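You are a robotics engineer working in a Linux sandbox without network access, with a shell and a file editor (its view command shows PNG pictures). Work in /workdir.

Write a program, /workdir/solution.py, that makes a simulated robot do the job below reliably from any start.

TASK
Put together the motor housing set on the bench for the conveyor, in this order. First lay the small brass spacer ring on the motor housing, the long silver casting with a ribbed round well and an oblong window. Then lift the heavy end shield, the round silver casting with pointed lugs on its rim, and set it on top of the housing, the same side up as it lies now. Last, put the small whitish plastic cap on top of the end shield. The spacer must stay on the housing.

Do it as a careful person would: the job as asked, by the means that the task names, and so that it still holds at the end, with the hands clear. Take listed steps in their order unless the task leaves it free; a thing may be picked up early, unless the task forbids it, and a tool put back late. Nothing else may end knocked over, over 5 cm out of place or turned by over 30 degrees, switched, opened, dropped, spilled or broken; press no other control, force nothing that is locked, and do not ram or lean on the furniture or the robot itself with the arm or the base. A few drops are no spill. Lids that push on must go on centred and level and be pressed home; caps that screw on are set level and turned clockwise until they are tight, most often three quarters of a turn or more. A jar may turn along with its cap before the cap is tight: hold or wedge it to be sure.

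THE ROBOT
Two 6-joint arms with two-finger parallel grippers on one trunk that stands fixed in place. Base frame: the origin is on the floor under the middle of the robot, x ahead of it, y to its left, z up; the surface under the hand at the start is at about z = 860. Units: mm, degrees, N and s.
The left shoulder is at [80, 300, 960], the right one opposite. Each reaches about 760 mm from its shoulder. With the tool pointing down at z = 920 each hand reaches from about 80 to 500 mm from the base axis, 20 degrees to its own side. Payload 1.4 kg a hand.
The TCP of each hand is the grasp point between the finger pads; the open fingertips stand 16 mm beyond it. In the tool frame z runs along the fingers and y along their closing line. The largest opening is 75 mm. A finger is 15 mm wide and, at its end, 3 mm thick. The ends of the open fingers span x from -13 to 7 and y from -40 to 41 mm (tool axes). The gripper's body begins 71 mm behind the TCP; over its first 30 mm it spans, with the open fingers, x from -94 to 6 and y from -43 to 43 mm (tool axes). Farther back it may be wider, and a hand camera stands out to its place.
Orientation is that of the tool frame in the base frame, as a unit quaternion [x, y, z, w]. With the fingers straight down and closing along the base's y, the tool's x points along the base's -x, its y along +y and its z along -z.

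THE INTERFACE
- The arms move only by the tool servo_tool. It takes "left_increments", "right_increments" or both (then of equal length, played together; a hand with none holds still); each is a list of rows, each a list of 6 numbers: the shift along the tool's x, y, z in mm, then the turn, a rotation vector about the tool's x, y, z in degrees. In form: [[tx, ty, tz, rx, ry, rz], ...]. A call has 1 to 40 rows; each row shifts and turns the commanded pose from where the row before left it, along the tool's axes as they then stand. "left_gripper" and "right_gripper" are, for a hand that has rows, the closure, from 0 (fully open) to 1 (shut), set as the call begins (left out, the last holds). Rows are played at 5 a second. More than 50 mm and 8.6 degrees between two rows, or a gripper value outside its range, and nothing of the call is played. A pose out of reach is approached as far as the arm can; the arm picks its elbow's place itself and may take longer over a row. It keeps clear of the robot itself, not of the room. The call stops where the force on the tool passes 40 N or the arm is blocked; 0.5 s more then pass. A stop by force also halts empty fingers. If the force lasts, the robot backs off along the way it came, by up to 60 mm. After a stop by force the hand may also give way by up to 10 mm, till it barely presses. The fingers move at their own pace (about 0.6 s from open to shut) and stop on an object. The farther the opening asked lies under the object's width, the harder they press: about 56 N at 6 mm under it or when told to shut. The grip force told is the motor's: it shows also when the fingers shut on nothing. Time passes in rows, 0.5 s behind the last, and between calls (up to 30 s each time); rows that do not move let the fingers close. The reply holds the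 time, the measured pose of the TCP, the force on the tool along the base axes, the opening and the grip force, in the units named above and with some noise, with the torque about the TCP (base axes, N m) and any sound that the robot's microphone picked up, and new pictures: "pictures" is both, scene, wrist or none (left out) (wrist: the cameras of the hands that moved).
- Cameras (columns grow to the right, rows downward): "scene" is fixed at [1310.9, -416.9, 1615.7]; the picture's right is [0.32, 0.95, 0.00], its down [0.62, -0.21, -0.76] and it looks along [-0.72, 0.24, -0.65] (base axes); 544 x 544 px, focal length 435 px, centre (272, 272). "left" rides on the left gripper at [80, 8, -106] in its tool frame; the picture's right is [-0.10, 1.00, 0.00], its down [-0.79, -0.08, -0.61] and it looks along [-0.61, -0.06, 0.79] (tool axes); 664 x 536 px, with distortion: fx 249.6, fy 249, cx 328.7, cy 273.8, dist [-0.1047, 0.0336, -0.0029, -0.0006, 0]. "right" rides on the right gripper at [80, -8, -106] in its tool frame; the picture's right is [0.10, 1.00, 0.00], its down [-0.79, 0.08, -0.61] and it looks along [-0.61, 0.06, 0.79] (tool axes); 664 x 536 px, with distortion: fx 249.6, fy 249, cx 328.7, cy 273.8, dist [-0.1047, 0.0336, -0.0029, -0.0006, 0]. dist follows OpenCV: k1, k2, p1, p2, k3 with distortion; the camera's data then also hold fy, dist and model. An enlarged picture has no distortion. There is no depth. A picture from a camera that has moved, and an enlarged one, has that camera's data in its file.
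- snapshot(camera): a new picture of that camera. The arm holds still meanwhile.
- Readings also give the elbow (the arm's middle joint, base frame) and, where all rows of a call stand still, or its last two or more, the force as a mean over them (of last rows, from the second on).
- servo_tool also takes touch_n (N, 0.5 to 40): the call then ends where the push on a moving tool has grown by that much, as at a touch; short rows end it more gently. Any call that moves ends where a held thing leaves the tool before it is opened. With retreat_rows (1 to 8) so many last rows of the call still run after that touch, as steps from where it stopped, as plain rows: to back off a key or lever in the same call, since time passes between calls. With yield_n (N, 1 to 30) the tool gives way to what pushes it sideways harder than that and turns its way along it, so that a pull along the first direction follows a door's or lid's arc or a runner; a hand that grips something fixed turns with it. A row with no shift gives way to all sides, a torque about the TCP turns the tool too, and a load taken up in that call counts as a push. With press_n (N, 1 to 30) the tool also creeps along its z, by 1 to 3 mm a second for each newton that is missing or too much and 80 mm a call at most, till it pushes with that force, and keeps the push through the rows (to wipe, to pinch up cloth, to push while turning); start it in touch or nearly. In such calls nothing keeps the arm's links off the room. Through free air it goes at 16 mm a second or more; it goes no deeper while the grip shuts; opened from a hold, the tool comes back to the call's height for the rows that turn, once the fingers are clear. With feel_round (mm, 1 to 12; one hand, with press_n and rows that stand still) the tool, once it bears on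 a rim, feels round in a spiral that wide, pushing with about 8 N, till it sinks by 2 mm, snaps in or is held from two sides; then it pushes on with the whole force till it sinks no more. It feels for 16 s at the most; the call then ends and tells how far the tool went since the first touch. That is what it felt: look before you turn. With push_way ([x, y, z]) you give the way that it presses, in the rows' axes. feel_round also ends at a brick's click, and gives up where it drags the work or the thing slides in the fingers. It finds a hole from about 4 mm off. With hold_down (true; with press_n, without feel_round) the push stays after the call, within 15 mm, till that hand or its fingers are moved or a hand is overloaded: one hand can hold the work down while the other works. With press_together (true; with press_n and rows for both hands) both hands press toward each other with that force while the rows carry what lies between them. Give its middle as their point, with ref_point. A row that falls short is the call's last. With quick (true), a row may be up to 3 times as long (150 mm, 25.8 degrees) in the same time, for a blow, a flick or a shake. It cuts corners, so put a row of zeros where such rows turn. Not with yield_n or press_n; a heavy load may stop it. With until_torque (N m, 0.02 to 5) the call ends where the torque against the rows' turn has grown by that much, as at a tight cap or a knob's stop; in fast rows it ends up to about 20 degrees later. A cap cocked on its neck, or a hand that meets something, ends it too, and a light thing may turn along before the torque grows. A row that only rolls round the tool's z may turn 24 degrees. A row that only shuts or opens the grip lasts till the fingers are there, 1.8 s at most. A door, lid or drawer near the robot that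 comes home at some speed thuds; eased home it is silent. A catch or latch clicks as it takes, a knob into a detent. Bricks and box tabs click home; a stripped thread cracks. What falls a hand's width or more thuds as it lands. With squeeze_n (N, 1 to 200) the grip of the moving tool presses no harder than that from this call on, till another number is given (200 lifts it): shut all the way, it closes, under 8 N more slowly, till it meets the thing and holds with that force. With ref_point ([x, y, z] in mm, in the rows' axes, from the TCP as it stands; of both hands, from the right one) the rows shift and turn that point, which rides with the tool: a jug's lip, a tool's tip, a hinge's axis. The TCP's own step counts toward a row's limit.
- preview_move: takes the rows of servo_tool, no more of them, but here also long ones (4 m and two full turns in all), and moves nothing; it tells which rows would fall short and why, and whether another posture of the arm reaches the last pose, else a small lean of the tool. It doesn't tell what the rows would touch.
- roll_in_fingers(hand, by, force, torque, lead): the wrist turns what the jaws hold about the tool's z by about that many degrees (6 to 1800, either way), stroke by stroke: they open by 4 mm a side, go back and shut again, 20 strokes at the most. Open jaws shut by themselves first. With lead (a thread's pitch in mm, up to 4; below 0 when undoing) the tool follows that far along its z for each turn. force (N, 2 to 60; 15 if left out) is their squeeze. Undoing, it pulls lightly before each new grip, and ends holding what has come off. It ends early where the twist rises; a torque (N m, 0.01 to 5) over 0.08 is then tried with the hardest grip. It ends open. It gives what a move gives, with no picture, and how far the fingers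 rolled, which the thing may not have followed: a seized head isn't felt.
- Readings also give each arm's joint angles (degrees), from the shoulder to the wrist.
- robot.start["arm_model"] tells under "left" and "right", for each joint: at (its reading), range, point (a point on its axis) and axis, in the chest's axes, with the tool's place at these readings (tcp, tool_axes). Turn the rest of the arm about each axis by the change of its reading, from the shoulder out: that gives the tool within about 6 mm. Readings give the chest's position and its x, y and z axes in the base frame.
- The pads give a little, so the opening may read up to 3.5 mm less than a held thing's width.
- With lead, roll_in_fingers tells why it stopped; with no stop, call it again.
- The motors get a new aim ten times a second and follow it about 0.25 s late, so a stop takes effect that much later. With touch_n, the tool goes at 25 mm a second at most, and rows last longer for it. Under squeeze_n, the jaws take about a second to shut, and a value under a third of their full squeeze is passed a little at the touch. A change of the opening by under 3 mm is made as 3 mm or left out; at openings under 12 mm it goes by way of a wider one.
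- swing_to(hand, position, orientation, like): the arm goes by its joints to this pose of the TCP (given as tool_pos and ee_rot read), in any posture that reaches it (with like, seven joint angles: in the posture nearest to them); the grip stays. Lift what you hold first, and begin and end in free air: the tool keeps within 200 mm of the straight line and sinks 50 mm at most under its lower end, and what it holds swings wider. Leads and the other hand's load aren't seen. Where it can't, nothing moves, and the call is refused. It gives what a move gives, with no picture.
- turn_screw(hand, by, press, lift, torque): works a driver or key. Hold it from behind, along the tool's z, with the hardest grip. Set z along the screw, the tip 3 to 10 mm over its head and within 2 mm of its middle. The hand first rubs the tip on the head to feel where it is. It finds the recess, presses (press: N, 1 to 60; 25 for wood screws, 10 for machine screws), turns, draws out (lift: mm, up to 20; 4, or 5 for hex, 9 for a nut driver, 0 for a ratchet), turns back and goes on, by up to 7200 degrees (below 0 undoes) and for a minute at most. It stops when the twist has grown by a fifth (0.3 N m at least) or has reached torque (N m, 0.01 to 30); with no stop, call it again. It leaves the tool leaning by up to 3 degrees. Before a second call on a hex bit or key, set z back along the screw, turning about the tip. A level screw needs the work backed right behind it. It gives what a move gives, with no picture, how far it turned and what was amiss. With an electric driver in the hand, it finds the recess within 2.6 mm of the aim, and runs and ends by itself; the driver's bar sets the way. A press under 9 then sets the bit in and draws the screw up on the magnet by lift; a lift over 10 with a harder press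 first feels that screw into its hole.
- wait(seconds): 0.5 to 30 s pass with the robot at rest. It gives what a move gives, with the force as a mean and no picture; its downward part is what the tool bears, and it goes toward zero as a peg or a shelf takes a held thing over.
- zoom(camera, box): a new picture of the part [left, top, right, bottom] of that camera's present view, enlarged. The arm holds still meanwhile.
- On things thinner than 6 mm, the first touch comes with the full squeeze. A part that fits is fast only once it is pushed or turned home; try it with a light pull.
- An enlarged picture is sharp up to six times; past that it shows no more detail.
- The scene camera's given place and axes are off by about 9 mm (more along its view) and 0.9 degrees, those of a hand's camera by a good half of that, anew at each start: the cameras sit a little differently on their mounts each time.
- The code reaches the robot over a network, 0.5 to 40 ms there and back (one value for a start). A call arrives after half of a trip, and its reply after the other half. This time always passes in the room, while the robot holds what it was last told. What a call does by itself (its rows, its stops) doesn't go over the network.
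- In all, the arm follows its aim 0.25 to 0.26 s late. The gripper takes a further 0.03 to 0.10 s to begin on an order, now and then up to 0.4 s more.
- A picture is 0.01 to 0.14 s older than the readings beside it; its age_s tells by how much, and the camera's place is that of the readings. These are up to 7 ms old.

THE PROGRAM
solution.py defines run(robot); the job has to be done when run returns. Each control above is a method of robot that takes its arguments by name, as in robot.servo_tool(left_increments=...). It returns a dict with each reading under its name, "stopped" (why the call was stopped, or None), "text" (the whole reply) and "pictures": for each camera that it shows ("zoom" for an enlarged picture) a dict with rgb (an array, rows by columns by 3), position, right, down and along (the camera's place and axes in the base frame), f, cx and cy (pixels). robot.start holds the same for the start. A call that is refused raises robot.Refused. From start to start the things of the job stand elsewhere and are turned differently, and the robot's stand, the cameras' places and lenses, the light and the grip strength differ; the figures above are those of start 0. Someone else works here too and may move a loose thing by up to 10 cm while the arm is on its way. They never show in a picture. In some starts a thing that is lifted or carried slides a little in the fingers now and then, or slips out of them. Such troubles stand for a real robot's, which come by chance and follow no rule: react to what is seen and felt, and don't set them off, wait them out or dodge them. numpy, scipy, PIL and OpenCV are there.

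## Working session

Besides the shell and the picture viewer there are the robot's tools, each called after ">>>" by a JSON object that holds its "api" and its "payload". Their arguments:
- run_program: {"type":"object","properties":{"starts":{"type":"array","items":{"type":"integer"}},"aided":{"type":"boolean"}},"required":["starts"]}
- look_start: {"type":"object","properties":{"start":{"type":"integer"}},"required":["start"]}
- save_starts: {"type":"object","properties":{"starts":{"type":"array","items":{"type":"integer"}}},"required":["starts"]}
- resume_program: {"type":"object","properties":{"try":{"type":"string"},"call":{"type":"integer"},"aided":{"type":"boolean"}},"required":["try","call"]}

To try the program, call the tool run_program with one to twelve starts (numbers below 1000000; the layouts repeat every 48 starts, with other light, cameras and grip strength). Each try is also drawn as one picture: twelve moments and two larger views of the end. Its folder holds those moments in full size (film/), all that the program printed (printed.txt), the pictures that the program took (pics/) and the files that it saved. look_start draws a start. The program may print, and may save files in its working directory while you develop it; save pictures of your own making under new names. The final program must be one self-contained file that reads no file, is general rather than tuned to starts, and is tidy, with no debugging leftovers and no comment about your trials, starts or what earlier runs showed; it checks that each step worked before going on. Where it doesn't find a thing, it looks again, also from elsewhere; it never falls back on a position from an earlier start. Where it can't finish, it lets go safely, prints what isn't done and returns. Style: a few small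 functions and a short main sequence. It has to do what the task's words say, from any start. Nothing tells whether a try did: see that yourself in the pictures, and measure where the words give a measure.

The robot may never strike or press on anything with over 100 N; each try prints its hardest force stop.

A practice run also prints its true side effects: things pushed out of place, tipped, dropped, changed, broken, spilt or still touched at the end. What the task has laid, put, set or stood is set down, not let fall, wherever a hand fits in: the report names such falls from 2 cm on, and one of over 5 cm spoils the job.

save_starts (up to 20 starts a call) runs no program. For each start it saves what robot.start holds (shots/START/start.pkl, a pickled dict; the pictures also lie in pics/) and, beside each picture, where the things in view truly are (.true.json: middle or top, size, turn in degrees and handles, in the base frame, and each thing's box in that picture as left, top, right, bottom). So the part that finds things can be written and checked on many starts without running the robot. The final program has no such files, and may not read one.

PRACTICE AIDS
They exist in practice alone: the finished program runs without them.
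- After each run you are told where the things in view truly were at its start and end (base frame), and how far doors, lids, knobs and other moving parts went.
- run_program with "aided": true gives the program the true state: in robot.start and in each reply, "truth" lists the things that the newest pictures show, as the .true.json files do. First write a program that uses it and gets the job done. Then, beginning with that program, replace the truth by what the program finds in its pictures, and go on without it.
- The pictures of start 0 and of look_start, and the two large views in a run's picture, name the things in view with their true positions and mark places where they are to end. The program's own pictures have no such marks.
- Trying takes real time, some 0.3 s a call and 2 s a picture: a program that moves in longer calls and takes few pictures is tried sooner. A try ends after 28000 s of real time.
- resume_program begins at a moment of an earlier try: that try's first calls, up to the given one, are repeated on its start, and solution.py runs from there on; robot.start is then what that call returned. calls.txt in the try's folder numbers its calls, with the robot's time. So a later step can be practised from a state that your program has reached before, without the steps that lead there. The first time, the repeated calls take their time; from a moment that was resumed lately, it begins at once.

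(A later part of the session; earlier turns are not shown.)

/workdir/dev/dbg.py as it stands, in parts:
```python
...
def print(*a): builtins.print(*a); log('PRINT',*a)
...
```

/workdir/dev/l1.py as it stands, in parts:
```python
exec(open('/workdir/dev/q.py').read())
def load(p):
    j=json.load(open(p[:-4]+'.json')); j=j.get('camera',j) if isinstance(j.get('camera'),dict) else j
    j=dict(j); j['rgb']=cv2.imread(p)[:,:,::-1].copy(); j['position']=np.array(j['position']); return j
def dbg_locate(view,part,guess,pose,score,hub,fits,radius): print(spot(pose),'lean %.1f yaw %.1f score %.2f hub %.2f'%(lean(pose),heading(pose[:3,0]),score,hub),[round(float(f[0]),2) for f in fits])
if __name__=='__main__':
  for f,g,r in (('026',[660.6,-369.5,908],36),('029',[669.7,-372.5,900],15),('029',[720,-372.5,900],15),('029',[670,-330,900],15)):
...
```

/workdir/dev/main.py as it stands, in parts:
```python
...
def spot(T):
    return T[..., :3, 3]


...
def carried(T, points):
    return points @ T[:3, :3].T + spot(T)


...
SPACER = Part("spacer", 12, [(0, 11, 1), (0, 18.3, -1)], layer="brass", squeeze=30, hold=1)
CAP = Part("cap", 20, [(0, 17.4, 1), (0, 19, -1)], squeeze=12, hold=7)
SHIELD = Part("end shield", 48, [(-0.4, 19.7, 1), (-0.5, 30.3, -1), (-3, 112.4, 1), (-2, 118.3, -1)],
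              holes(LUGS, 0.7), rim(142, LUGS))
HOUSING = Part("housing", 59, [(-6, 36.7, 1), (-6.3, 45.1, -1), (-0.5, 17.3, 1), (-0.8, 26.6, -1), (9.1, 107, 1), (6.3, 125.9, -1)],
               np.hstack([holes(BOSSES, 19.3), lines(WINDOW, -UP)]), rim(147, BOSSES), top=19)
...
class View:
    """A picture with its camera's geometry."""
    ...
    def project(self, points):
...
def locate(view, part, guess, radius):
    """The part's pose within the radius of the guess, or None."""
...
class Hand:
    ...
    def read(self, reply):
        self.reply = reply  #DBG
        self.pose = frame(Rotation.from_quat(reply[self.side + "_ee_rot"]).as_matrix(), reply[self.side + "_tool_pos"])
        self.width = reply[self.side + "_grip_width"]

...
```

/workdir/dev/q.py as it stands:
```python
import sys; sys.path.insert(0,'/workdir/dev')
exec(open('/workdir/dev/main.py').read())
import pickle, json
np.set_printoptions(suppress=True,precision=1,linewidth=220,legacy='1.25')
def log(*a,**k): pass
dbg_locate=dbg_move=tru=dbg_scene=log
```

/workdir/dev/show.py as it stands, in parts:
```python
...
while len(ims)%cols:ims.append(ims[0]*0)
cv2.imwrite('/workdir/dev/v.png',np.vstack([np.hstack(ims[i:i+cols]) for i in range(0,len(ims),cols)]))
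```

```bash
cd /workdir; for n in 1 8 10 11; do echo == $n; grep -B4 -m2 "end shield is not where" runs/035_start$n/log.txt | grep LOC | sed -E 's/ +/ /g' | cut -c1-200; done
cat > dev/l2.py <<'E'
exec(open('/workdir/dev/q.py').read())
P={p.name:p for p in (SPACER,CAP,SHIELD,HOUSING)}
last={}
def dbg_locate(view,part,guess,pose,score,hub,fits,radius): last.update(pose=pose,score=score,hub=hub,fits=[round(float(f[0]),2) for f in fits])
def draw(raw,view,part,poses,tag):
    im=raw[0]['rgb'][:,:,::-1].copy()
    m=part.edges if part.marks is None else np.hstack([part.edges,part.marks])
    for T,c in zip(poses,((255,128,0),(0,0,255))):
        for p in view.project(carried(T,m[0])): cv2.circle(im,(int(round(p[0])),int(round(p[1]))),1,c,-1)
    cv2.putText(im,tag,(4,im.shape[0]-8),0,0.55,(0,255,255),1); return im
if __name__=='__main__':
  ims=[]
  for f in sys.argv[1:]:
    raw,name,guess,radius=pickle.load(open(f,'rb')); v=View(*raw); r=locate(v,P[name],guess,radius)
    tag=f"{f.split('start')[1][:-4]} {last['score']:.2f} {last['hub']:.2f}"; print(tag,name,r is not None,spot(last['pose'])-spot(guess),last['fits'])
    im=draw(raw,v,P[name],[guess,last['pose']],tag); ims.append(cv2.resize(im,(664,536)))
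  ims+=[ims[0]*0]*(-len(ims)%2)
  cv2.imwrite('/workdir/dev/v.png',np.vstack([np.hstack(ims[i:i+2]) for i in range(0,len(ims),2)]))
E
```

```text
== 1
 LOC 33 end shield from [ 323. -245. 994.] at [ 509.9 -142.1 948.9] d [-31.4 9.5 -5.7] lean 22.41 yaw 24.77 score 0.31 hub 0.4 [0.28, 0.29, 0.21, 0.08, 0.22, 0.29, 0.08]
 LOC 35 end shield from [ 322. -244. 994.] at [ 505. -144.3 950. ] d [-36.3 7.3 -4.6] lean 23.06 yaw 148.89 score 0.29 hub 0.4 [0.28, 0.3, 0.3, 0.2, 0.16, 0.28, 0.3]
== 8
 LOC 18 end shield from [ 314. -303. 1025.] at [ 506.3 -200.7 950.6] d [-32.8 2.6 0.5] lean 16.41 yaw 166.39 score 0.25 hub 0.27 [0.16, 0.24, 0.21, 0.27, 0.19, 0.21, 0.27]
 LOC 20 end shield from [ 314. -302. 1025.] at [ 505.4 -199.3 951.1] d [-33.6 4.2 1. ] lean 16.24 yaw 166.59 score 0.26 hub 0.27 [0.22, 0.26, 0.23, 0.28, 0.25, 0.28, 0.23]
== 10
 LOC 25 end shield from [ 360. -275. 1001.] at [ 574.6 -188.3 947.5] d [10.9 -1.3 -4.5] lean 14.7 yaw 80.54 score 0.29 hub 0.32 [0.3, 0.15, 0.14, 0.26, 0.17, 0.3, 0.26]
 LOC 27 end shield from [ 360. -274. 1002.] at [ 574. -188.9 947.7] d [10.4 -2.1 -4.2] lean 14.42 yaw 80.33 score 0.3 hub 0.31 [0.29, 0.12, 0.22, 0.23, 0.1, 0.29, 0.22]
== 11
 LOC 20 end shield from [ 376. -241. 996.] at [ 608. -364.5 902. ] d [12.1 -2.2 -6. ] lean 10.61 yaw -73.39 score 0.27 hub 0.3 [0.12, 0.27, 0.23, 0.18, 0.23, 0.27, 0.12]
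 LOC 23 end shield from [ 377. -240. 994.] at [ 535.9 -363.7 919.6] d [-60. -1.4 11.6] lean 6.02 yaw -46.66 score 0.32 hub 0.36 [0.21, 0.33, 0.22, 0.12, 0.27, 0.16, 0.27]
```

```bash
cd /workdir; wc -l dev/main.py; sed -n 1,330p dev/main.py
```

```text
865 dev/main.py
"""Assemble the motor housing set: spacer on the housing, end shield on the housing, cap on the shield.

The shield weighs more than one hand may carry and lies beyond the other hand's reach, so it is
lifted one side at a time: the front onto the housing's rim, then the back, and then it is centred.
Lengths are in mm, angles in degrees, forces in N; poses are 4 x 4 matrices in the base frame.
"""
import re
from itertools import product

import cv2
import numpy as np
from numpy.linalg import inv, norm
from scipy.spatial import ConvexHull
from scipy.spatial.transform import Rotation

BENCH = 860.0
UP = np.array([0.0, 0.0, 1.0])


class Trouble(Exception):
    """A step did not go as planned."""


# ---------------------------------------------------------------- geometry

def rot(axis, degrees):
    return cv2.Rodrigues(np.radians(degrees) * np.eye(3)["xyz".index(axis)])[0]


def frame(R=np.eye(3), p=(0, 0, 0)):
    T = np.eye(4)
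    T[:3, :3], T[:3, 3] = R, p
    return T


def spot(T):
    return T[..., :3, 3]


def moved(T, shift):
    return frame(T[:3, :3], spot(T) + shift)


def turned(T, R, pivot):
    return frame(R @ T[:3, :3], pivot + R @ (spot(T) - pivot))


def carried(T, points):
    return points @ T[:3, :3].T + spot(T)


def heading(v):
    return np.degrees(np.arctan2(v[1], v[0]))


def unit(degrees):
    a = np.radians(degrees)
    return np.stack([np.cos(a), np.sin(a), 0 * a], -1)


def wrap(degrees):
    return (degrees + 180) % 360 - 180


def flat(v):
    return v * np.array([1, 1, 0])


def first(items):
    return items[0]


def lean(T):
    return np.degrees(np.arccos(min(T[2, 2], 1)))


def between(A, B, mm, degrees=6):
    """Poses from A (left out) straight to B, in steps no longer than given."""
    turn, shift = Rotation.from_matrix(B[:3, :3] @ A[:3, :3].T).as_rotvec(), spot(B) - spot(A)
    n = int(max(norm(shift) / mm, np.degrees(norm(turn)) / degrees)) + 1
    return [frame(cv2.Rodrigues(turn * k / n)[0] @ A[:3, :3], spot(A) + shift * k / n) for k in range(1, n + 1)]


# ---------------------------------------------------------------- the parts

def circles(rings, n):
    """Edge points and their normals (towards the brighter side) for rings of x, y, z, radius, polarity."""
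    out = unit((np.arange(n) + 0.5) * 360 / n)
    return np.hstack([[out * radius + [x, y, z], out * polarity] for x, y, z, radius, polarity in rings])


def lines(corners, facing):
    """Edge points and normals along a chain of corners, for a camera that looks along `facing`."""
    edges = []
    for a, b in zip(corners, corners[1:]):
        points, normal = np.linspace(a, b, 17)[1::2], np.cross(facing, np.subtract(b, a))
        edges.append([points, np.tile(normal / norm(normal), (len(points), 1))])
    return np.hstack(edges)


def holes(places, z):
    return circles([(x, y, z, radius, polarity) for x, y in places for radius, polarity in ((3.7, 1), (11, -1))], 8)


def rim(radius, knobs):
    """Outline points of a round casting with bosses."""
    return np.vstack([radius * unit(np.arange(0, 360, 5))] + [12 * unit(np.arange(0, 360, 30)) + [x, y, 0] for x, y in knobs])


class Part:
    """A part's looks and shape. Its frame lies in the middle of its hub's top, `height` over its foot."""

    def __init__(self, name, height, rings, marks=None, outline=None, top=0, layer="grey", squeeze=None, hold=None):
        self.name, self.height, self.marks, self.outline = name, height, marks, outline
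        self.layer, self.squeeze, self.hold = layer, squeeze, hold
        self.edges = circles([(0, 0, *ring) for ring in rings], 32)
        self.hub = self.edges[:, :64]
        if outline is not None:
            self.faces = ConvexHull(np.vstack([outline + UP * top, outline - UP * height])).equations

    def distance(self, pose, points):
        """How far the points stay outside the part's convex hull."""
        return (carried(inv(pose), points) @ self.faces[:, :3].T + self.faces[:, 3]).max(-1)


LUGS = [(41.7, 157.6), (122.6, 86.1), (133.7, -93.4), (-20.6, -148.9), (-133.3, -94.2), (-130, 74.6)]
BOSSES = [(-63.9, 119.6), (23.5, 133.5), (101.1, 91.1), (135.7, 9.9), (112.7, -75), (42, -128.7), (-46.6, -127.7),
          (-158.2, -103.8), (-148.6, 82.2), (-217.5, 76.8), (-222.9, -99.4)]
WINDOW = [(-115, 87, 17), (-213, 77, 17), (-221, -102, 17), (-90, -112, 17)]
SPACER = Part("spacer", 12, [(0, 11, 1), (0, 18.3, -1)], layer="brass", squeeze=30, hold=1)
CAP = Part("cap", 20, [(0, 17.4, 1), (0, 19, -1)], squeeze=12, hold=7)
SHIELD = Part("end shield", 48, [(-0.4, 19.7, 1), (-0.5, 30.3, -1), (-3, 112.4, 1), (-2, 118.3, -1)],
              holes(LUGS, 0.7), rim(142, LUGS))
HOUSING = Part("housing", 59, [(-6, 36.7, 1), (-6.3, 45.1, -1), (-0.5, 17.3, 1), (-0.8, 26.6, -1), (9.1, 107, 1), (6.3, 125.9, -1)],
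               np.hstack([holes(BOSSES, 19.3), lines(WINDOW, -UP)]), rim(147, BOSSES), top=19)
RIM = BENCH + 78                      # height of the housing's rim
GAPS = {0: 127, 56: 138, 112: 127, 182: 129, 238: 132, 293: 127}   # where the shield's rim can be pinched: direction, radius
WEIGHT, HEEL, GRIP = 19.6, 148, 128   # of the shield; radii at which it tips and at which it is pinched
FRICTION, PAUSE = 0.23, 4
CLIMB = [220, 310, 340], [24, 18, 6]   # how far the shield is tipped, by its heel's distance from the housing
LANDINGS = [*product(range(-100, 106, 5), [0]), *product([-100], [-30, -60, -90, -120]), *product([106], [30, 60, 90, 120])]   # on the housing: outward direction, offset


# ---------------------------------------------------------------- seeing

class View:
    """A picture with its camera's geometry."""

    def __init__(self, picture, correction):
        left, _, right = np.linalg.svd(np.array([picture["right"], picture["down"], picture["along"]], float))
        self.axes, self.place = left @ right, picture["position"] + correction
        self.focal = np.array([picture["f"], picture.get("fy", picture["f"])])
        self.centre, self.dist = np.array([picture["cx"], picture["cy"]]) - 0.5, picture.get("dist")
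        self.size = np.array(picture["rgb"].shape[1::-1])
        self.raw = picture, correction  #DBG
        rgb = cv2.GaussianBlur(picture["rgb"].astype(np.float32), (0, 0), 0.8)
        red, green, blue = cv2.split(rgb / np.median(rgb / (rgb.mean(2, keepdims=True) + 1), axis=(0, 1)))
        self.layers = {"grey": np.log((red + green + blue) / 3 + 10), "brass": np.log(np.maximum(red + green - blue, 0) + 10),
                       "yellow": (red - blue) / (red + blue + 20)}

    def project(self, points):
        x, y, z = np.moveaxis(((points - self.place) @ self.axes.T).astype(np.float32), -1, 0)
        z = np.maximum(z, np.hypot(x, y) / 2.5 + 1)
        x, y = x / z, y / z
        if self.dist is not None:
            k1, k2, p1, p2, k3 = self.dist
            r2 = x * x + y * y
            k = 1 + r2 * (k1 + r2 * (k2 + r2 * k3))
            x, y = x * k + 2 * p1 * x * y + p2 * (r2 + 2 * x * x), y * k + p1 * (r2 + 2 * y * y) + 2 * p2 * x * y
        return (np.stack([x, y], -1) * self.focal + self.centre).astype(np.float32)

    def sample(self, points, layer):
        return cv2.remap(self.layers[layer], self.project(points), None, cv2.INTER_LINEAR, borderValue=np.nan)

    def box(self, centre, radius):
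        """The part of the picture that shows so much around a point."""
        pixels = self.project(centre + radius * np.vstack([unit(np.arange(0, 360, 30)), UP / 2, -UP / 2]))
        half = self.size / 2 * np.clip((np.ptp(pixels, axis=0) / self.size).max(), 1 / 6, 1)
        middle = np.clip((pixels.min(0) + pixels.max(0)) / 2, half, self.size - half)
        return [int(v) for v in (*(middle - half), *(middle + half))]

    def at_height(self, pose, z):
        """The pose slid along the line of sight to a known height."""
        sight = spot(pose) - self.place
        return moved(pose, sight * (z - pose[2, 3]) / sight[2])


def agreement(view, model, poses, width, layer="grey"):
    """How well the picture's edges follow the model's at each of the poses: 1 at best."""
    scores = []
    for batch in np.array_split(poses, len(poses) // 2000 + 1):
        dark, bright = (view.sample((model[0] + side * width * model[1]) @ batch[:, :3, :3].swapaxes(1, 2) + spot(batch)[:, None], layer)
                        for side in (-1, 1))
        votes = np.tanh(4 * (bright - dark))
        scores.append(np.nansum(votes, 1) / np.maximum(np.isfinite(votes).sum(1), 0.7 * votes.shape[1]))
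    return np.concatenate(scores)


def varied(pose, changes):
    """The pose after each of the changes: a shift and a rotation vector."""
    poses = np.tile(pose, (len(changes), 1, 1))
    poses[:, :3, :3] = Rotation.from_rotvec(changes[:, 3:], degrees=True).as_matrix() @ pose[:3, :3]
    poses[:, :3, 3] += changes[:, :3]
    return poses


def refine(view, model, pose, spread, widths, layer="grey"):
    """Cross-entropy fit; spread is the doubt in place, in distance, in tilt and in turn. Gives score and pose."""
    place, distance, tilt, turn = spread
    sight = (spot(pose) - view.place) / norm(spot(pose) - view.place)
    mean, doubt = np.zeros(6), np.diag(np.square([place, place, place, tilt, tilt, turn], dtype=float))
    doubt[:3, :3] += np.outer(sight, sight) * distance ** 2
    random = np.random.default_rng(0)
    for width in np.geomspace(*widths, 14):
        tries = random.multivariate_normal(mean, doubt, 400)
        best = tries[np.argsort(-agreement(view, model, varied(pose, tries), width, layer))[:50]]
        mean, doubt = best.mean(0), 0.3 * doubt + np.cov(best.T)
    fitted = varied(pose, mean[None])
    return agreement(view, model, fitted, widths[1], layer)[0], fitted[0]


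def peaks(view, model, poses, width, count, layer="grey"):
    """The best few of the poses that differ clearly from each other."""
    scores, ends = agreement(view, model, poses, width, layer), spot(poses) + 50 * poses[:, :3, 0]
    for _ in range(count):
        best = scores.argmax()
        scores[norm(ends - ends[best], axis=1) < 8] = -1
        yield poses[best]


def locate(view, part, guess, radius):
    """The part's pose within the radius of the guess, or None."""
    small, pixel = part.marks is None, norm(spot(guess) - view.place) / view.focal[0]
    step = 1.5 if small else 3
    grid = np.mgrid[-radius:radius:step, -radius:radius:step].reshape(2, -1).T @ guess[:3, :2].T
    grid = varied(guess, np.pad(grid, ((0, 0), (0, 3))))
    starts = [*peaks(view, part.hub, grid, 0.7 * step, 5, part.layer), *([] if small else peaks(view, part.edges, grid, 0.7 * step, 2))]
    spread, widths = (step, norm(spot(guess) - view.place) / 20, 3, 0), (step, max(pixel, 0.6 if small else 1))
    fits = [refine(view, part.edges, start, spread, widths, part.layer) for start in starts]
    fits = [fit for fit in fits if part is not SPACER or is_brass(view, fit[1])]
    score, pose = max(fits, key=first, default=(0, guess))
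    if not small:
        turns = varied(pose, np.outer(np.arange(360), np.r_[0, 0, 0, pose[:3, 2]]))
        model = np.hstack([part.edges, part.marks])
        starts = [*peaks(view, part.marks, turns, 2.5, 3), *peaks(view, part.marks, turns[np.r_[-10:10]], 2.5, 1)]
        score, pose = max((refine(view, model, start, (1.5, 5, 1, 1), (2.5, widths[1])) for start in starts), key=first)
    hub = agreement(view, part.hub, pose[None], widths[1], part.layer)[0]
    dbg_locate(view, part, guess, pose, score, hub, fits, radius)  #DBG
    return pose if score > 0.5 or hub > 0.5 and score > 0.35 else None


def is_brass(view, pose):
    return np.nan_to_num(view.sample(carried(pose, 15 * unit(np.arange(0, 360, 20)))[None], "yellow")).mean() > 0.1


def is_bare(view, point):
    """Whether the picture shows no edge around this point of the bench."""
    patch = view.sample(point + np.moveaxis(np.mgrid[-48:49:4, -48:49:4, 0:1][..., 0], 0, -1), "grey")
    return bool(np.abs(np.gradient(patch)).max() < 0.06)


# ---------------------------------------------------------------- the arms

SHOULDER = {"left": np.array([60.0, 300, 960]), "right": np.array([60.0, -300, 960])}
OUTSET, UPPER, FORE, BEND, WRIST, PALM = 20, 264, 252.3, 13.76, 73.8, np.array([44, 0, 166.6])
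LOW, HIGH = np.array([-148, -88, 14, -88, -88, -118]), np.array([148, 118, 175, 88, 88, 118])
GIVE = np.array([0.716, 0.716, 0.716, 5.73, 5.73, 5.73])   # joint deflection per N m
STICK = np.array([0.2, 0.62, 0.4, 0.35, 0.3, 0.25])        # joint lag from friction, and its growth per N of load
STICK_PER_N = np.array([0.005, 0.028, 0.01, 0.005, 0.005, 0])
DOWN = np.diag([-1.0, 1.0, -1.0])
TIP = np.array([7.0, 0, 16])                               # lowest corner of the fingers, in the tool frame
FINGER = np.array([(6, 7.95, -15), (6, 5.4, -1), (6, 2.85, 13.2), (6, 0.15, 14), (-4.8, 0.15, 14), (-27, 0.5, -6)])
FINGERTIPS, BODY = (np.vstack([points, np.multiply(points, [1, -1, 1])]) for points in (
    [(7, 35, 16), (6, 39, -15), (-27, 33, -6)],
    [(6, 55, -71), (-94, 45, -71), (6, 50, -110), (89, 18, -100), (50, 12, -125), (-10, 35, -166), (-10, 35, -240)]))


def forward(side, q):
    azimuth, shoulder, elbow, pitch, yaw, roll = q
    links = np.radians([shoulder, shoulder + elbow - BEND, shoulder + elbow + pitch])
    wrist = np.array([np.sin(links), 0 * links, np.cos(links)]) @ [UPPER, FORE, WRIST] + [OUTSET, 0, 0]
    R = rot("y", shoulder + elbow + pitch - 180) @ rot("x", yaw) @ DOWN @ rot("z", roll)
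    return frame(rot("z", azimuth), SHOULDER[side]) @ frame(R, wrist + R @ PALM)


def joints(side, T):
    p = spot(T) - T[:3, :3] @ PALM - SHOULDER[side]
    R = rot("z", -heading(p)) @ T[:3, :3]
    yaw, slope = np.degrees(np.arcsin(np.clip(R[1, 2], -1, 1))), np.arctan2(R[0, 2], R[2, 2]) % (2 * np.pi)
    x, z = np.hypot(p[0], p[1]) - OUTSET - WRIST * np.sin(slope), p[2] - WRIST * np.cos(slope)
    bend = np.arccos(np.clip((x * x + z * z - UPPER ** 2 - FORE ** 2) / (2 * UPPER * FORE), -1, 0.99))
    shoulder = np.degrees(np.arctan2(x, z) - np.arctan2(FORE * np.sin(bend), UPPER + FORE * np.cos(bend)))
    elbow, slope = np.degrees(bend) + BEND, np.degrees(slope)
    rest = (rot("y", slope - 180) @ rot("x", yaw) @ DOWN).T @ R
    return np.array([heading(p), shoulder, elbow, slope - shoulder - elbow, yaw, heading(rest[:, 0])])


def strain(side, poses):
    """A cost that grows as the poses come near the joints' ends; infinite where they are out of reach."""
    angles = np.array([joints(side, T) for T in poses])
    spare = min((angles - LOW - [5, 5, 15, 8, 8, 8]).min(), (HIGH - 8 - angles).min())
    return np.inf if spare < 0 else max(0, 25 - spare)


def levers(side, q):
    """Torque in each joint per N on the fingertips."""
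    def pad(angles):
        return carried(forward(side, angles), np.array([14, 0, 8]))
    return np.array([pad(q + 0.01 * joint) - pad(q) for joint in np.eye(6)]) / np.radians(0.01) / 1000


def tool_at(tip, azimuth, tilt):
    """The tool pose with the fingers' lowest corner at a point, leaning forward by the tilt."""
    R = rot("z", azimuth) @ rot("y", -tilt) @ DOWN
    return frame(R, tip - R @ TIP)


def backed(T, height):
    """The tool pose so much higher on its slanting way in."""
    return moved(T, height * (UP + 0.7 * np.cross(UP, T[:3, 1])))


class Hand:
    """One arm. Its soft joints are led by their sag, their friction and the expected load."""

    def __init__(self, robot, side):
        self.robot, self.side = robot, side
        self.read(robot.start)
        self.command = self.pose
        self.sag, self.way, self.force, self.mount = np.zeros(6), np.zeros(6), np.zeros(3), None
```

```bash
cd /workdir; sed -n 330,640p dev/main.py
```

```text
        self.sag, self.way, self.force, self.mount = np.zeros(6), np.zeros(6), np.zeros(3), None

    def read(self, reply):
        self.reply = reply  #DBG
        self.pose = frame(Rotation.from_quat(reply[self.side + "_ee_rot"]).as_matrix(), reply[self.side + "_tool_pos"])
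        self.width = reply[self.side + "_grip_width"]

    def bearing(self, point):
        return heading(point - SHOULDER[self.side])

    def play(self, commands, **options):
        poses = [self.command] + [T for a, b in zip([self.command, *commands], commands) for T in between(a, b, 48, 8.4)]
        steps = inv(poses[:-1]) @ poses[1:]
        rows = np.hstack([spot(steps), Rotation.from_matrix(steps[:, :3, :3]).as_rotvec(degrees=True)]).tolist()
        for i in range(0, len(rows), 40):
            reply = self.robot.servo_tool(**{self.side + "_increments": rows[i:i + 40]}, **options)
            self.read(reply)
            short = re.search(r"out of reach.*?row (\d+)", reply["text"])
            if reply["stopped"]:
                self.command, self.force = self.pose, np.zeros(3)
            else:
                self.command = poses[i + int(short[1]) if short else min(i + 40, len(rows))]
            if reply["stopped"] or short:
                return False
        return True

    def follow(self, path, pushes=None, learn=0.0):
        """Go through the poses with a push for each, or else giving up any push; False if stopped."""
        q, commands = joints(self.side, self.pose), []
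        for T, push in zip(path, np.linspace(self.force, 0, len(path) + 1)[1:] if pushes is None else pushes):
            last, q, self.force = q, joints(self.side, T), push
            self.way = np.clip(self.way + (q - last) / 0.15, -1, 1)
            lead = self.sag + self.way * (STICK + STICK_PER_N * norm(push)) + GIVE * (levers(self.side, q) @ push)
            commands.append(forward(self.side, q + lead))
        done = self.play(commands)
        if done and learn and norm(spot(self.pose) - spot(path[-1])) > 15:
            self.command = forward(self.side, joints(self.side, self.pose) + lead)
        elif done:
            self.sag = np.clip(self.sag + learn * (q - joints(self.side, self.pose)), -3, 3)
        dbg_move(self, path[-1])  #DBG
        return done

    def go(self, goal, mm=20, learn=0.0):
        return self.follow(between(self.pose, goal, mm), learn=learn)

    def hover(self, goal):
        """Go straight to a pose in free air and trim what is left."""
        done = self.go(goal, learn=0.6)
        for _ in range(3):
            if done and norm(spot(self.pose) - spot(goal)) > 2:
                done = self.go(goal, learn=0.5)
        if not done:
            raise Trouble("the arm was stopped on its way")

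    def fly(self, goal):
        """Go to a far pose by the joints, drawn in and raised while the arm swings round."""
        start, end = joints(self.side, self.pose), joints(self.side, goal)
        stations = [start, end]
        if abs(end[0] - start[0]) > 25:
            stations[1:1] = [[q[0], -5, 95, 55, 0, 0] for q in (start, end)]
        angles = [np.linspace(a, b, int(np.abs(np.subtract(b, a)).max() / 5) + 2)[1:] for a, b in zip(stations, stations[1:])]
        return self.follow([forward(self.side, q) for q in np.vstack(angles)], learn=0.6)

    def grip(self, width, squeeze=200):
        self.play([self.command] * 8, squeeze_n=squeeze, **{self.side + "_gripper": 1 - width / 75})
        dbg_move(self, self.pose, 'grip')  #DBG

    def holds(self):
        return 25 < self.width < 66

    def relax(self):
        """Give up the push and sink with any load until something else bears it."""
        for _ in range(5):
            before = self.pose
            self.follow([before] * 8)
            if norm(spot(self.pose) - spot(before)) < 4:
                break

    def picture(self, box=None):
        self.read(self.robot.wait(seconds=0.5))
        shot = self.robot.zoom(camera=self.side, box=box) if box else self.robot.snapshot(camera=self.side)
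        mount = np.zeros(3) if self.mount is None else self.mount
        return View(shot["pictures"]["zoom" if box else self.side], self.pose[:3, :3] @ mount)

    def calibrate(self):
        """Find how far the camera sits from its given place, by the open fingers' outline."""
        fingers = np.hstack([lines(FINGER * [1, side, 1] + [0, side * self.width / 2, 0], side * np.array([-0.55, 0, 0.83])) for side in (1, -1)])
        score, seen = refine(self.picture([210, 170, 450, 364]), fingers, self.pose, (7, 0, 0, 0), (2.5, 0.4))
        if score > 0.55:
            self.mount = spot(inv(seen) @ self.pose)
        log('mount', self.side, self.mount, score)  #DBG

    def see(self, part, guess, radius):
        if self.mount is None and self.width > 70:
            self.calibrate()
        view = self.picture()
        if part.marks is None:
            view = self.picture(view.box(spot(guess), radius + 40))
        return locate(view, part, guess, radius)

    def overlook(self, point):
        """Take a high pose from which the camera looks down on the point."""
        azimuth, reach = self.bearing(point), norm(flat(point - SHOULDER[self.side]))
        self.fly(tool_at(flat(SHOULDER[self.side]) + unit(azimuth) * np.clip(reach - 180, 230, 420) + UP * 1090, azimuth, 28))


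# ---------------------------------------------------------------- the bench

class Cell:
    """The robot's hands and cameras, and where the parts were last seen."""

    def __init__(self, robot):
        self.robot, self.hands = robot, [Hand(robot, "left"), Hand(robot, "right")]
        self.correction, self.known, self.footing = np.zeros(3), {}, []
        self.scene = View(robot.start["pictures"]["scene"], self.correction)

    def park(self):
        """Draw both arms back to where they hide least of the bench from the scene camera."""
        sights = np.linspace(self.scene.place, [[450, -450, 900], [700, 0, 900], [450, 0, 900], [450, 450, 900]], 40).reshape(-1, 1, 3)
        for hand in self.hands:
            outward = 1 if hand.side == "left" else -1
            rests = [tool_at(SHOULDER[hand.side] + 240 * unit(outward * azimuth) + UP * height, outward * azimuth, 40)
                     for azimuth in (0, 40, 80) for height in (190, 120)]
            rest = max(rests, key=lambda T: min(220, norm(sights - carried(T, np.array([[0, 0, 0], -PALM, -1.6 * PALM])), axis=2).min()))
            if norm(spot(hand.pose) - spot(rest)) > 25:
                if hand.pose[2, 3] < 1040:
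                    hand.go(backed(hand.pose, min(120, 1060 - hand.pose[2, 3])))
                hand.fly(rest)

    def let_go(self):
        """Lower whatever a hand bears until it rests, open the fingers and back off."""
        for hand in self.hands:
            if hand.width < 70:
                hand.relax()
                hand.grip(75)
                hand.go(backed(hand.pose, 45), 8)

    def see(self, part, guess, radius):
        """Look for the part with the scene camera."""
        box = self.scene.box(spot(guess) - self.correction, radius + (40 if part.marks is None else 190))
        self.view = View(self.robot.zoom(camera="scene", box=box)["pictures"]["zoom"], self.correction)
        return locate(self.view, part, guess, radius)

    def find(self, part, guesses=()):
        """Look at the guesses, then all over the bench, then from the hands."""
        radius, likely = (130, [500, 270]) if part.marks is None else (200, [550, 0 if part is HOUSING else -400])
        tiles = sorted(product(np.arange(270 + radius, 800, 2 * radius - 10), likely[1] + (2 * radius - 10) * np.arange(-3, 4)),
                       key=lambda tile: norm(np.subtract(tile, likely)))
        looks = [(guess, 45) for guess in guesses] + [(frame(p=[x, y, BENCH + part.height]), radius) for x, y in tiles if abs(y) < 700]
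        self.park()
        for guess, radius in looks:
            pose = self.see(part, guess, radius)
            if pose is not None and abs(pose[2, 3] - self.rest_height(part, pose)) < 50:
                self.known[part] = self.view.at_height(pose, self.rest_height(part, pose))
                return self.known[part]
        for guess, radius in looks:
            hand = self.nearest(spot(guess))
            hand.overlook(spot(guess))
            pose = hand.see(part, guess, radius)
            self.park()
            if pose is not None and abs(pose[2, 3] - self.rest_height(part, pose)) < 50:
                self.known[part] = moved(pose, UP * (self.rest_height(part, pose) - pose[2, 3]))
                return self.known[part]
        raise Trouble(f"the {part.name} was not found")

    def rest_height(self, part, pose):
        """The height that the part's frame must have, by what it stands on."""
        if part is SHIELD and lean(pose) > 9:
            return BENCH + HEEL * np.sin(np.radians(lean(pose))) + SHIELD.height * pose[2, 2]
        if part is SHIELD:
            return (RIM if pose[2, 3] > RIM + 10 else BENCH) + SHIELD.height
        base = None if part is HOUSING else self.base_under(spot(pose))
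        return (BENCH if base is None else self.known[base][2, 3]) + part.height

    def base_under(self, point):
        return next((base for base in (SHIELD, HOUSING) if norm(flat(point - spot(self.known[base]))) < 140), None)

    def nearest(self, point):
        return min(self.hands, key=lambda hand: norm(point - SHOULDER[hand.side]))

    def survey(self):
        """Find the castings, and tie the scene camera to the arms by a hand's look at the housing."""
        housing = self.find(HOUSING)
        hand = self.nearest(spot(housing))
        hand.overlook(spot(housing))
        near = hand.see(HOUSING, housing, 100)
        self.park()
        far = self.see(HOUSING, housing, 100)
        if near is not None and far is not None:
            self.known[HOUSING] = frame(far[:3, :3], flat(spot(near)) + UP * housing[2, 3])
            self.correction = spot(self.known[HOUSING]) - spot(far)
        log('correction', self.correction)  #DBG
        self.footing += [*carried(self.known[HOUSING], 0.8 * HOUSING.outline), spot(self.find(SHIELD))]


def crowding(known, poses, touched=None):
    """A cost that grows as the hand comes near the bench or a casting; the fingers may enter the touched one."""
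    body, fingers = (np.vstack([carried(T, points) for T in poses]) for points in (BODY, FINGERTIPS))
    room = body[:, 2].min() - BENCH
    for base in (HOUSING, SHIELD):
        points = body if base is touched else np.vstack([body, fingers])
        room = min(room, base.distance(known[base], points).min())
    return max(0, 25 - room) + 8 * max(0, 3 - room)


def close_in(hand, part, pose, goal_for):
    """Bring the hand just over a goal that depends on the part's pose, looking on the way. Gives the goal."""
    for height, radius in ((85, 36), (40, 15)):
        hand.hover(backed(goal_for(pose), height))
        pose = hand.see(part, pose, radius)
        if pose is None:
            raise Trouble(f"the {part.name} is not where it was")
    hand.hover(backed(goal_for(pose), 28))
    return goal_for(pose)


# ---------------------------------------------------------------- the small parts

def holding(part, foot, azimuth, tilt):
    """The tool pose that holds the part while it stands on the point."""
    return tool_at(foot + UP * part.hold - 3 * unit(azimuth), azimuth, tilt)


def ways_in(cell, hand, part, foot):
    """For each tilt, the cost and azimuth of the best way in to the part standing on the point."""
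    touched = cell.base_under(foot)

    def way(tilt, turn):
        azimuth = hand.bearing(foot) + turn
        poses = [backed(holding(part, foot, azimuth, tilt), height) for height in (0, 30, 60, 95)]
        cost = strain(hand.side, poses) + abs(turn) / 6 + tilt / 5
        return cost + crowding(cell.known, poses, touched) if cost < np.inf else cost, azimuth
    return {tilt: min(way(tilt, turn) for turn in range(-60, 61, 15)) for tilt in range(24, 57, 4)}


def plan_carry(cell, part, start, end):
    """Cost, hand, tilt and the two azimuths of the best way to bring the part from one point to another."""
    plans = []
    for hand in cell.hands:
        picks, places = (ways_in(cell, hand, part, foot) for foot in (start, end))
        plans += [(picks[tilt][0] + places[tilt][0], hand, tilt, picks[tilt][1], places[tilt][1]) for tilt in picks]
    return min(plans, key=first)


def stopover(cell, part, start, end):
    """Cost and place of the best bare spot on the bench at which one hand can pass the part to the other."""
    bench = ConvexHull(np.array(cell.footing)[:, :2]).equations
    grid = np.array(list(product(range(300, 701, 30), range(-240, 301, 30), [BENCH])))
    room = HOUSING.distance(cell.known[HOUSING], grid)
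    grid = grid[((grid[:, :2] @ bench[:, :2].T + bench[:, 2]).max(1) < 10) & (room > 45) & (room < 160)]
    grid = grid[np.max([norm(flat(grid - shoulder), axis=1) for shoulder in SHOULDER.values()], axis=0) < 690]
    if not len(grid):
        return np.inf, None
    hand = cell.nearest(start)
    hand.overlook(grid.mean(0))
    view = hand.picture()
    cell.park()
    return min(((plan_carry(cell, part, start, place)[0] + plan_carry(cell, part, place, end)[0], place)
                for place in grid if is_bare(view, place)), key=first, default=(np.inf, None))


def carry(cell, hand, goal):
    """Bring what the hand holds to a pose in free air, by a low way clear of the castings."""
    start = hand.pose
    vias = [moved(start, flat(start[:3, :3] @ [back, side, 0]) + UP * (height - start[2, 3]))
            for back, side, height in product((0, 60, 120, 180), (0, -40, 40), (start[2, 3] + 20, RIM + 50, RIM + 100))]
    via = min(vias, key=lambda T: strain(hand.side, [T]) + norm(spot(T) - spot(start)) / 20
              + 3 * crowding(cell.known, between(start, T, 30)[1:] + between(T, goal, 30)))
    if not (hand.go(via, learn=0.3) and hand.go(goal, learn=0.6) and hand.holds()):
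        raise Trouble("the part did not stay in the hand")


def pick(cell, hand, part, azimuth, tilt):
    """Take the part up. Gives the tool pose in which it was gripped."""
    def grasp_for(pose):
        return holding(part, spot(pose) - UP * part.height, azimuth, tilt)
    hand.fly(backed(grasp_for(cell.known[part]), 150))
    grasp = close_in(hand, part, cell.known[part], grasp_for)
    hand.grip(62)
    hand.go(moved(grasp, -6 * UP), 6)
    hand.grip(0, part.squeeze)
    hand.go(backed(grasp, 30), 8)
    if not hand.holds():
        raise Trouble(f"the {part.name} did not come up with the hand")
    return grasp


def set_down(hand, goal, doubt):
    hand.go(backed(goal, 6), 6)
    hand.go(moved(goal, -UP * doubt), 3)
    hand.relax()
    hand.grip(62)
    hand.go(backed(hand.pose, 45), 8)
    hand.grip(75)


def bring(cell, part, base):
    """Take the part to the base's hub, or as far as a spot from which the other hand can. Gives where it should be."""
    start, end = spot(cell.known[part]) - UP * part.height, spot(cell.known[base])
    plan = plan_carry(cell, part, start, end)
    if plan[0] > 110:
        cost, place = stopover(cell, part, start, end)
        log('stopover', cost, place, 'direct', plan[0])  #DBG
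        if cost < plan[0]:
            base, end, plan = None, place, plan_carry(cell, part, start, place)
    cost, hand, tilt, pick_azimuth, azimuth = plan
    log('PLAN', part.name, cost, hand.side, tilt, pick_azimuth - hand.bearing(start), azimuth - hand.bearing(end), start, end)  #DBG
    if cost == np.inf:
        raise Trouble(f"the {part.name} cannot be brought to its place")
    grasp = pick(cell, hand, part, pick_azimuth, tilt)
    try:
```

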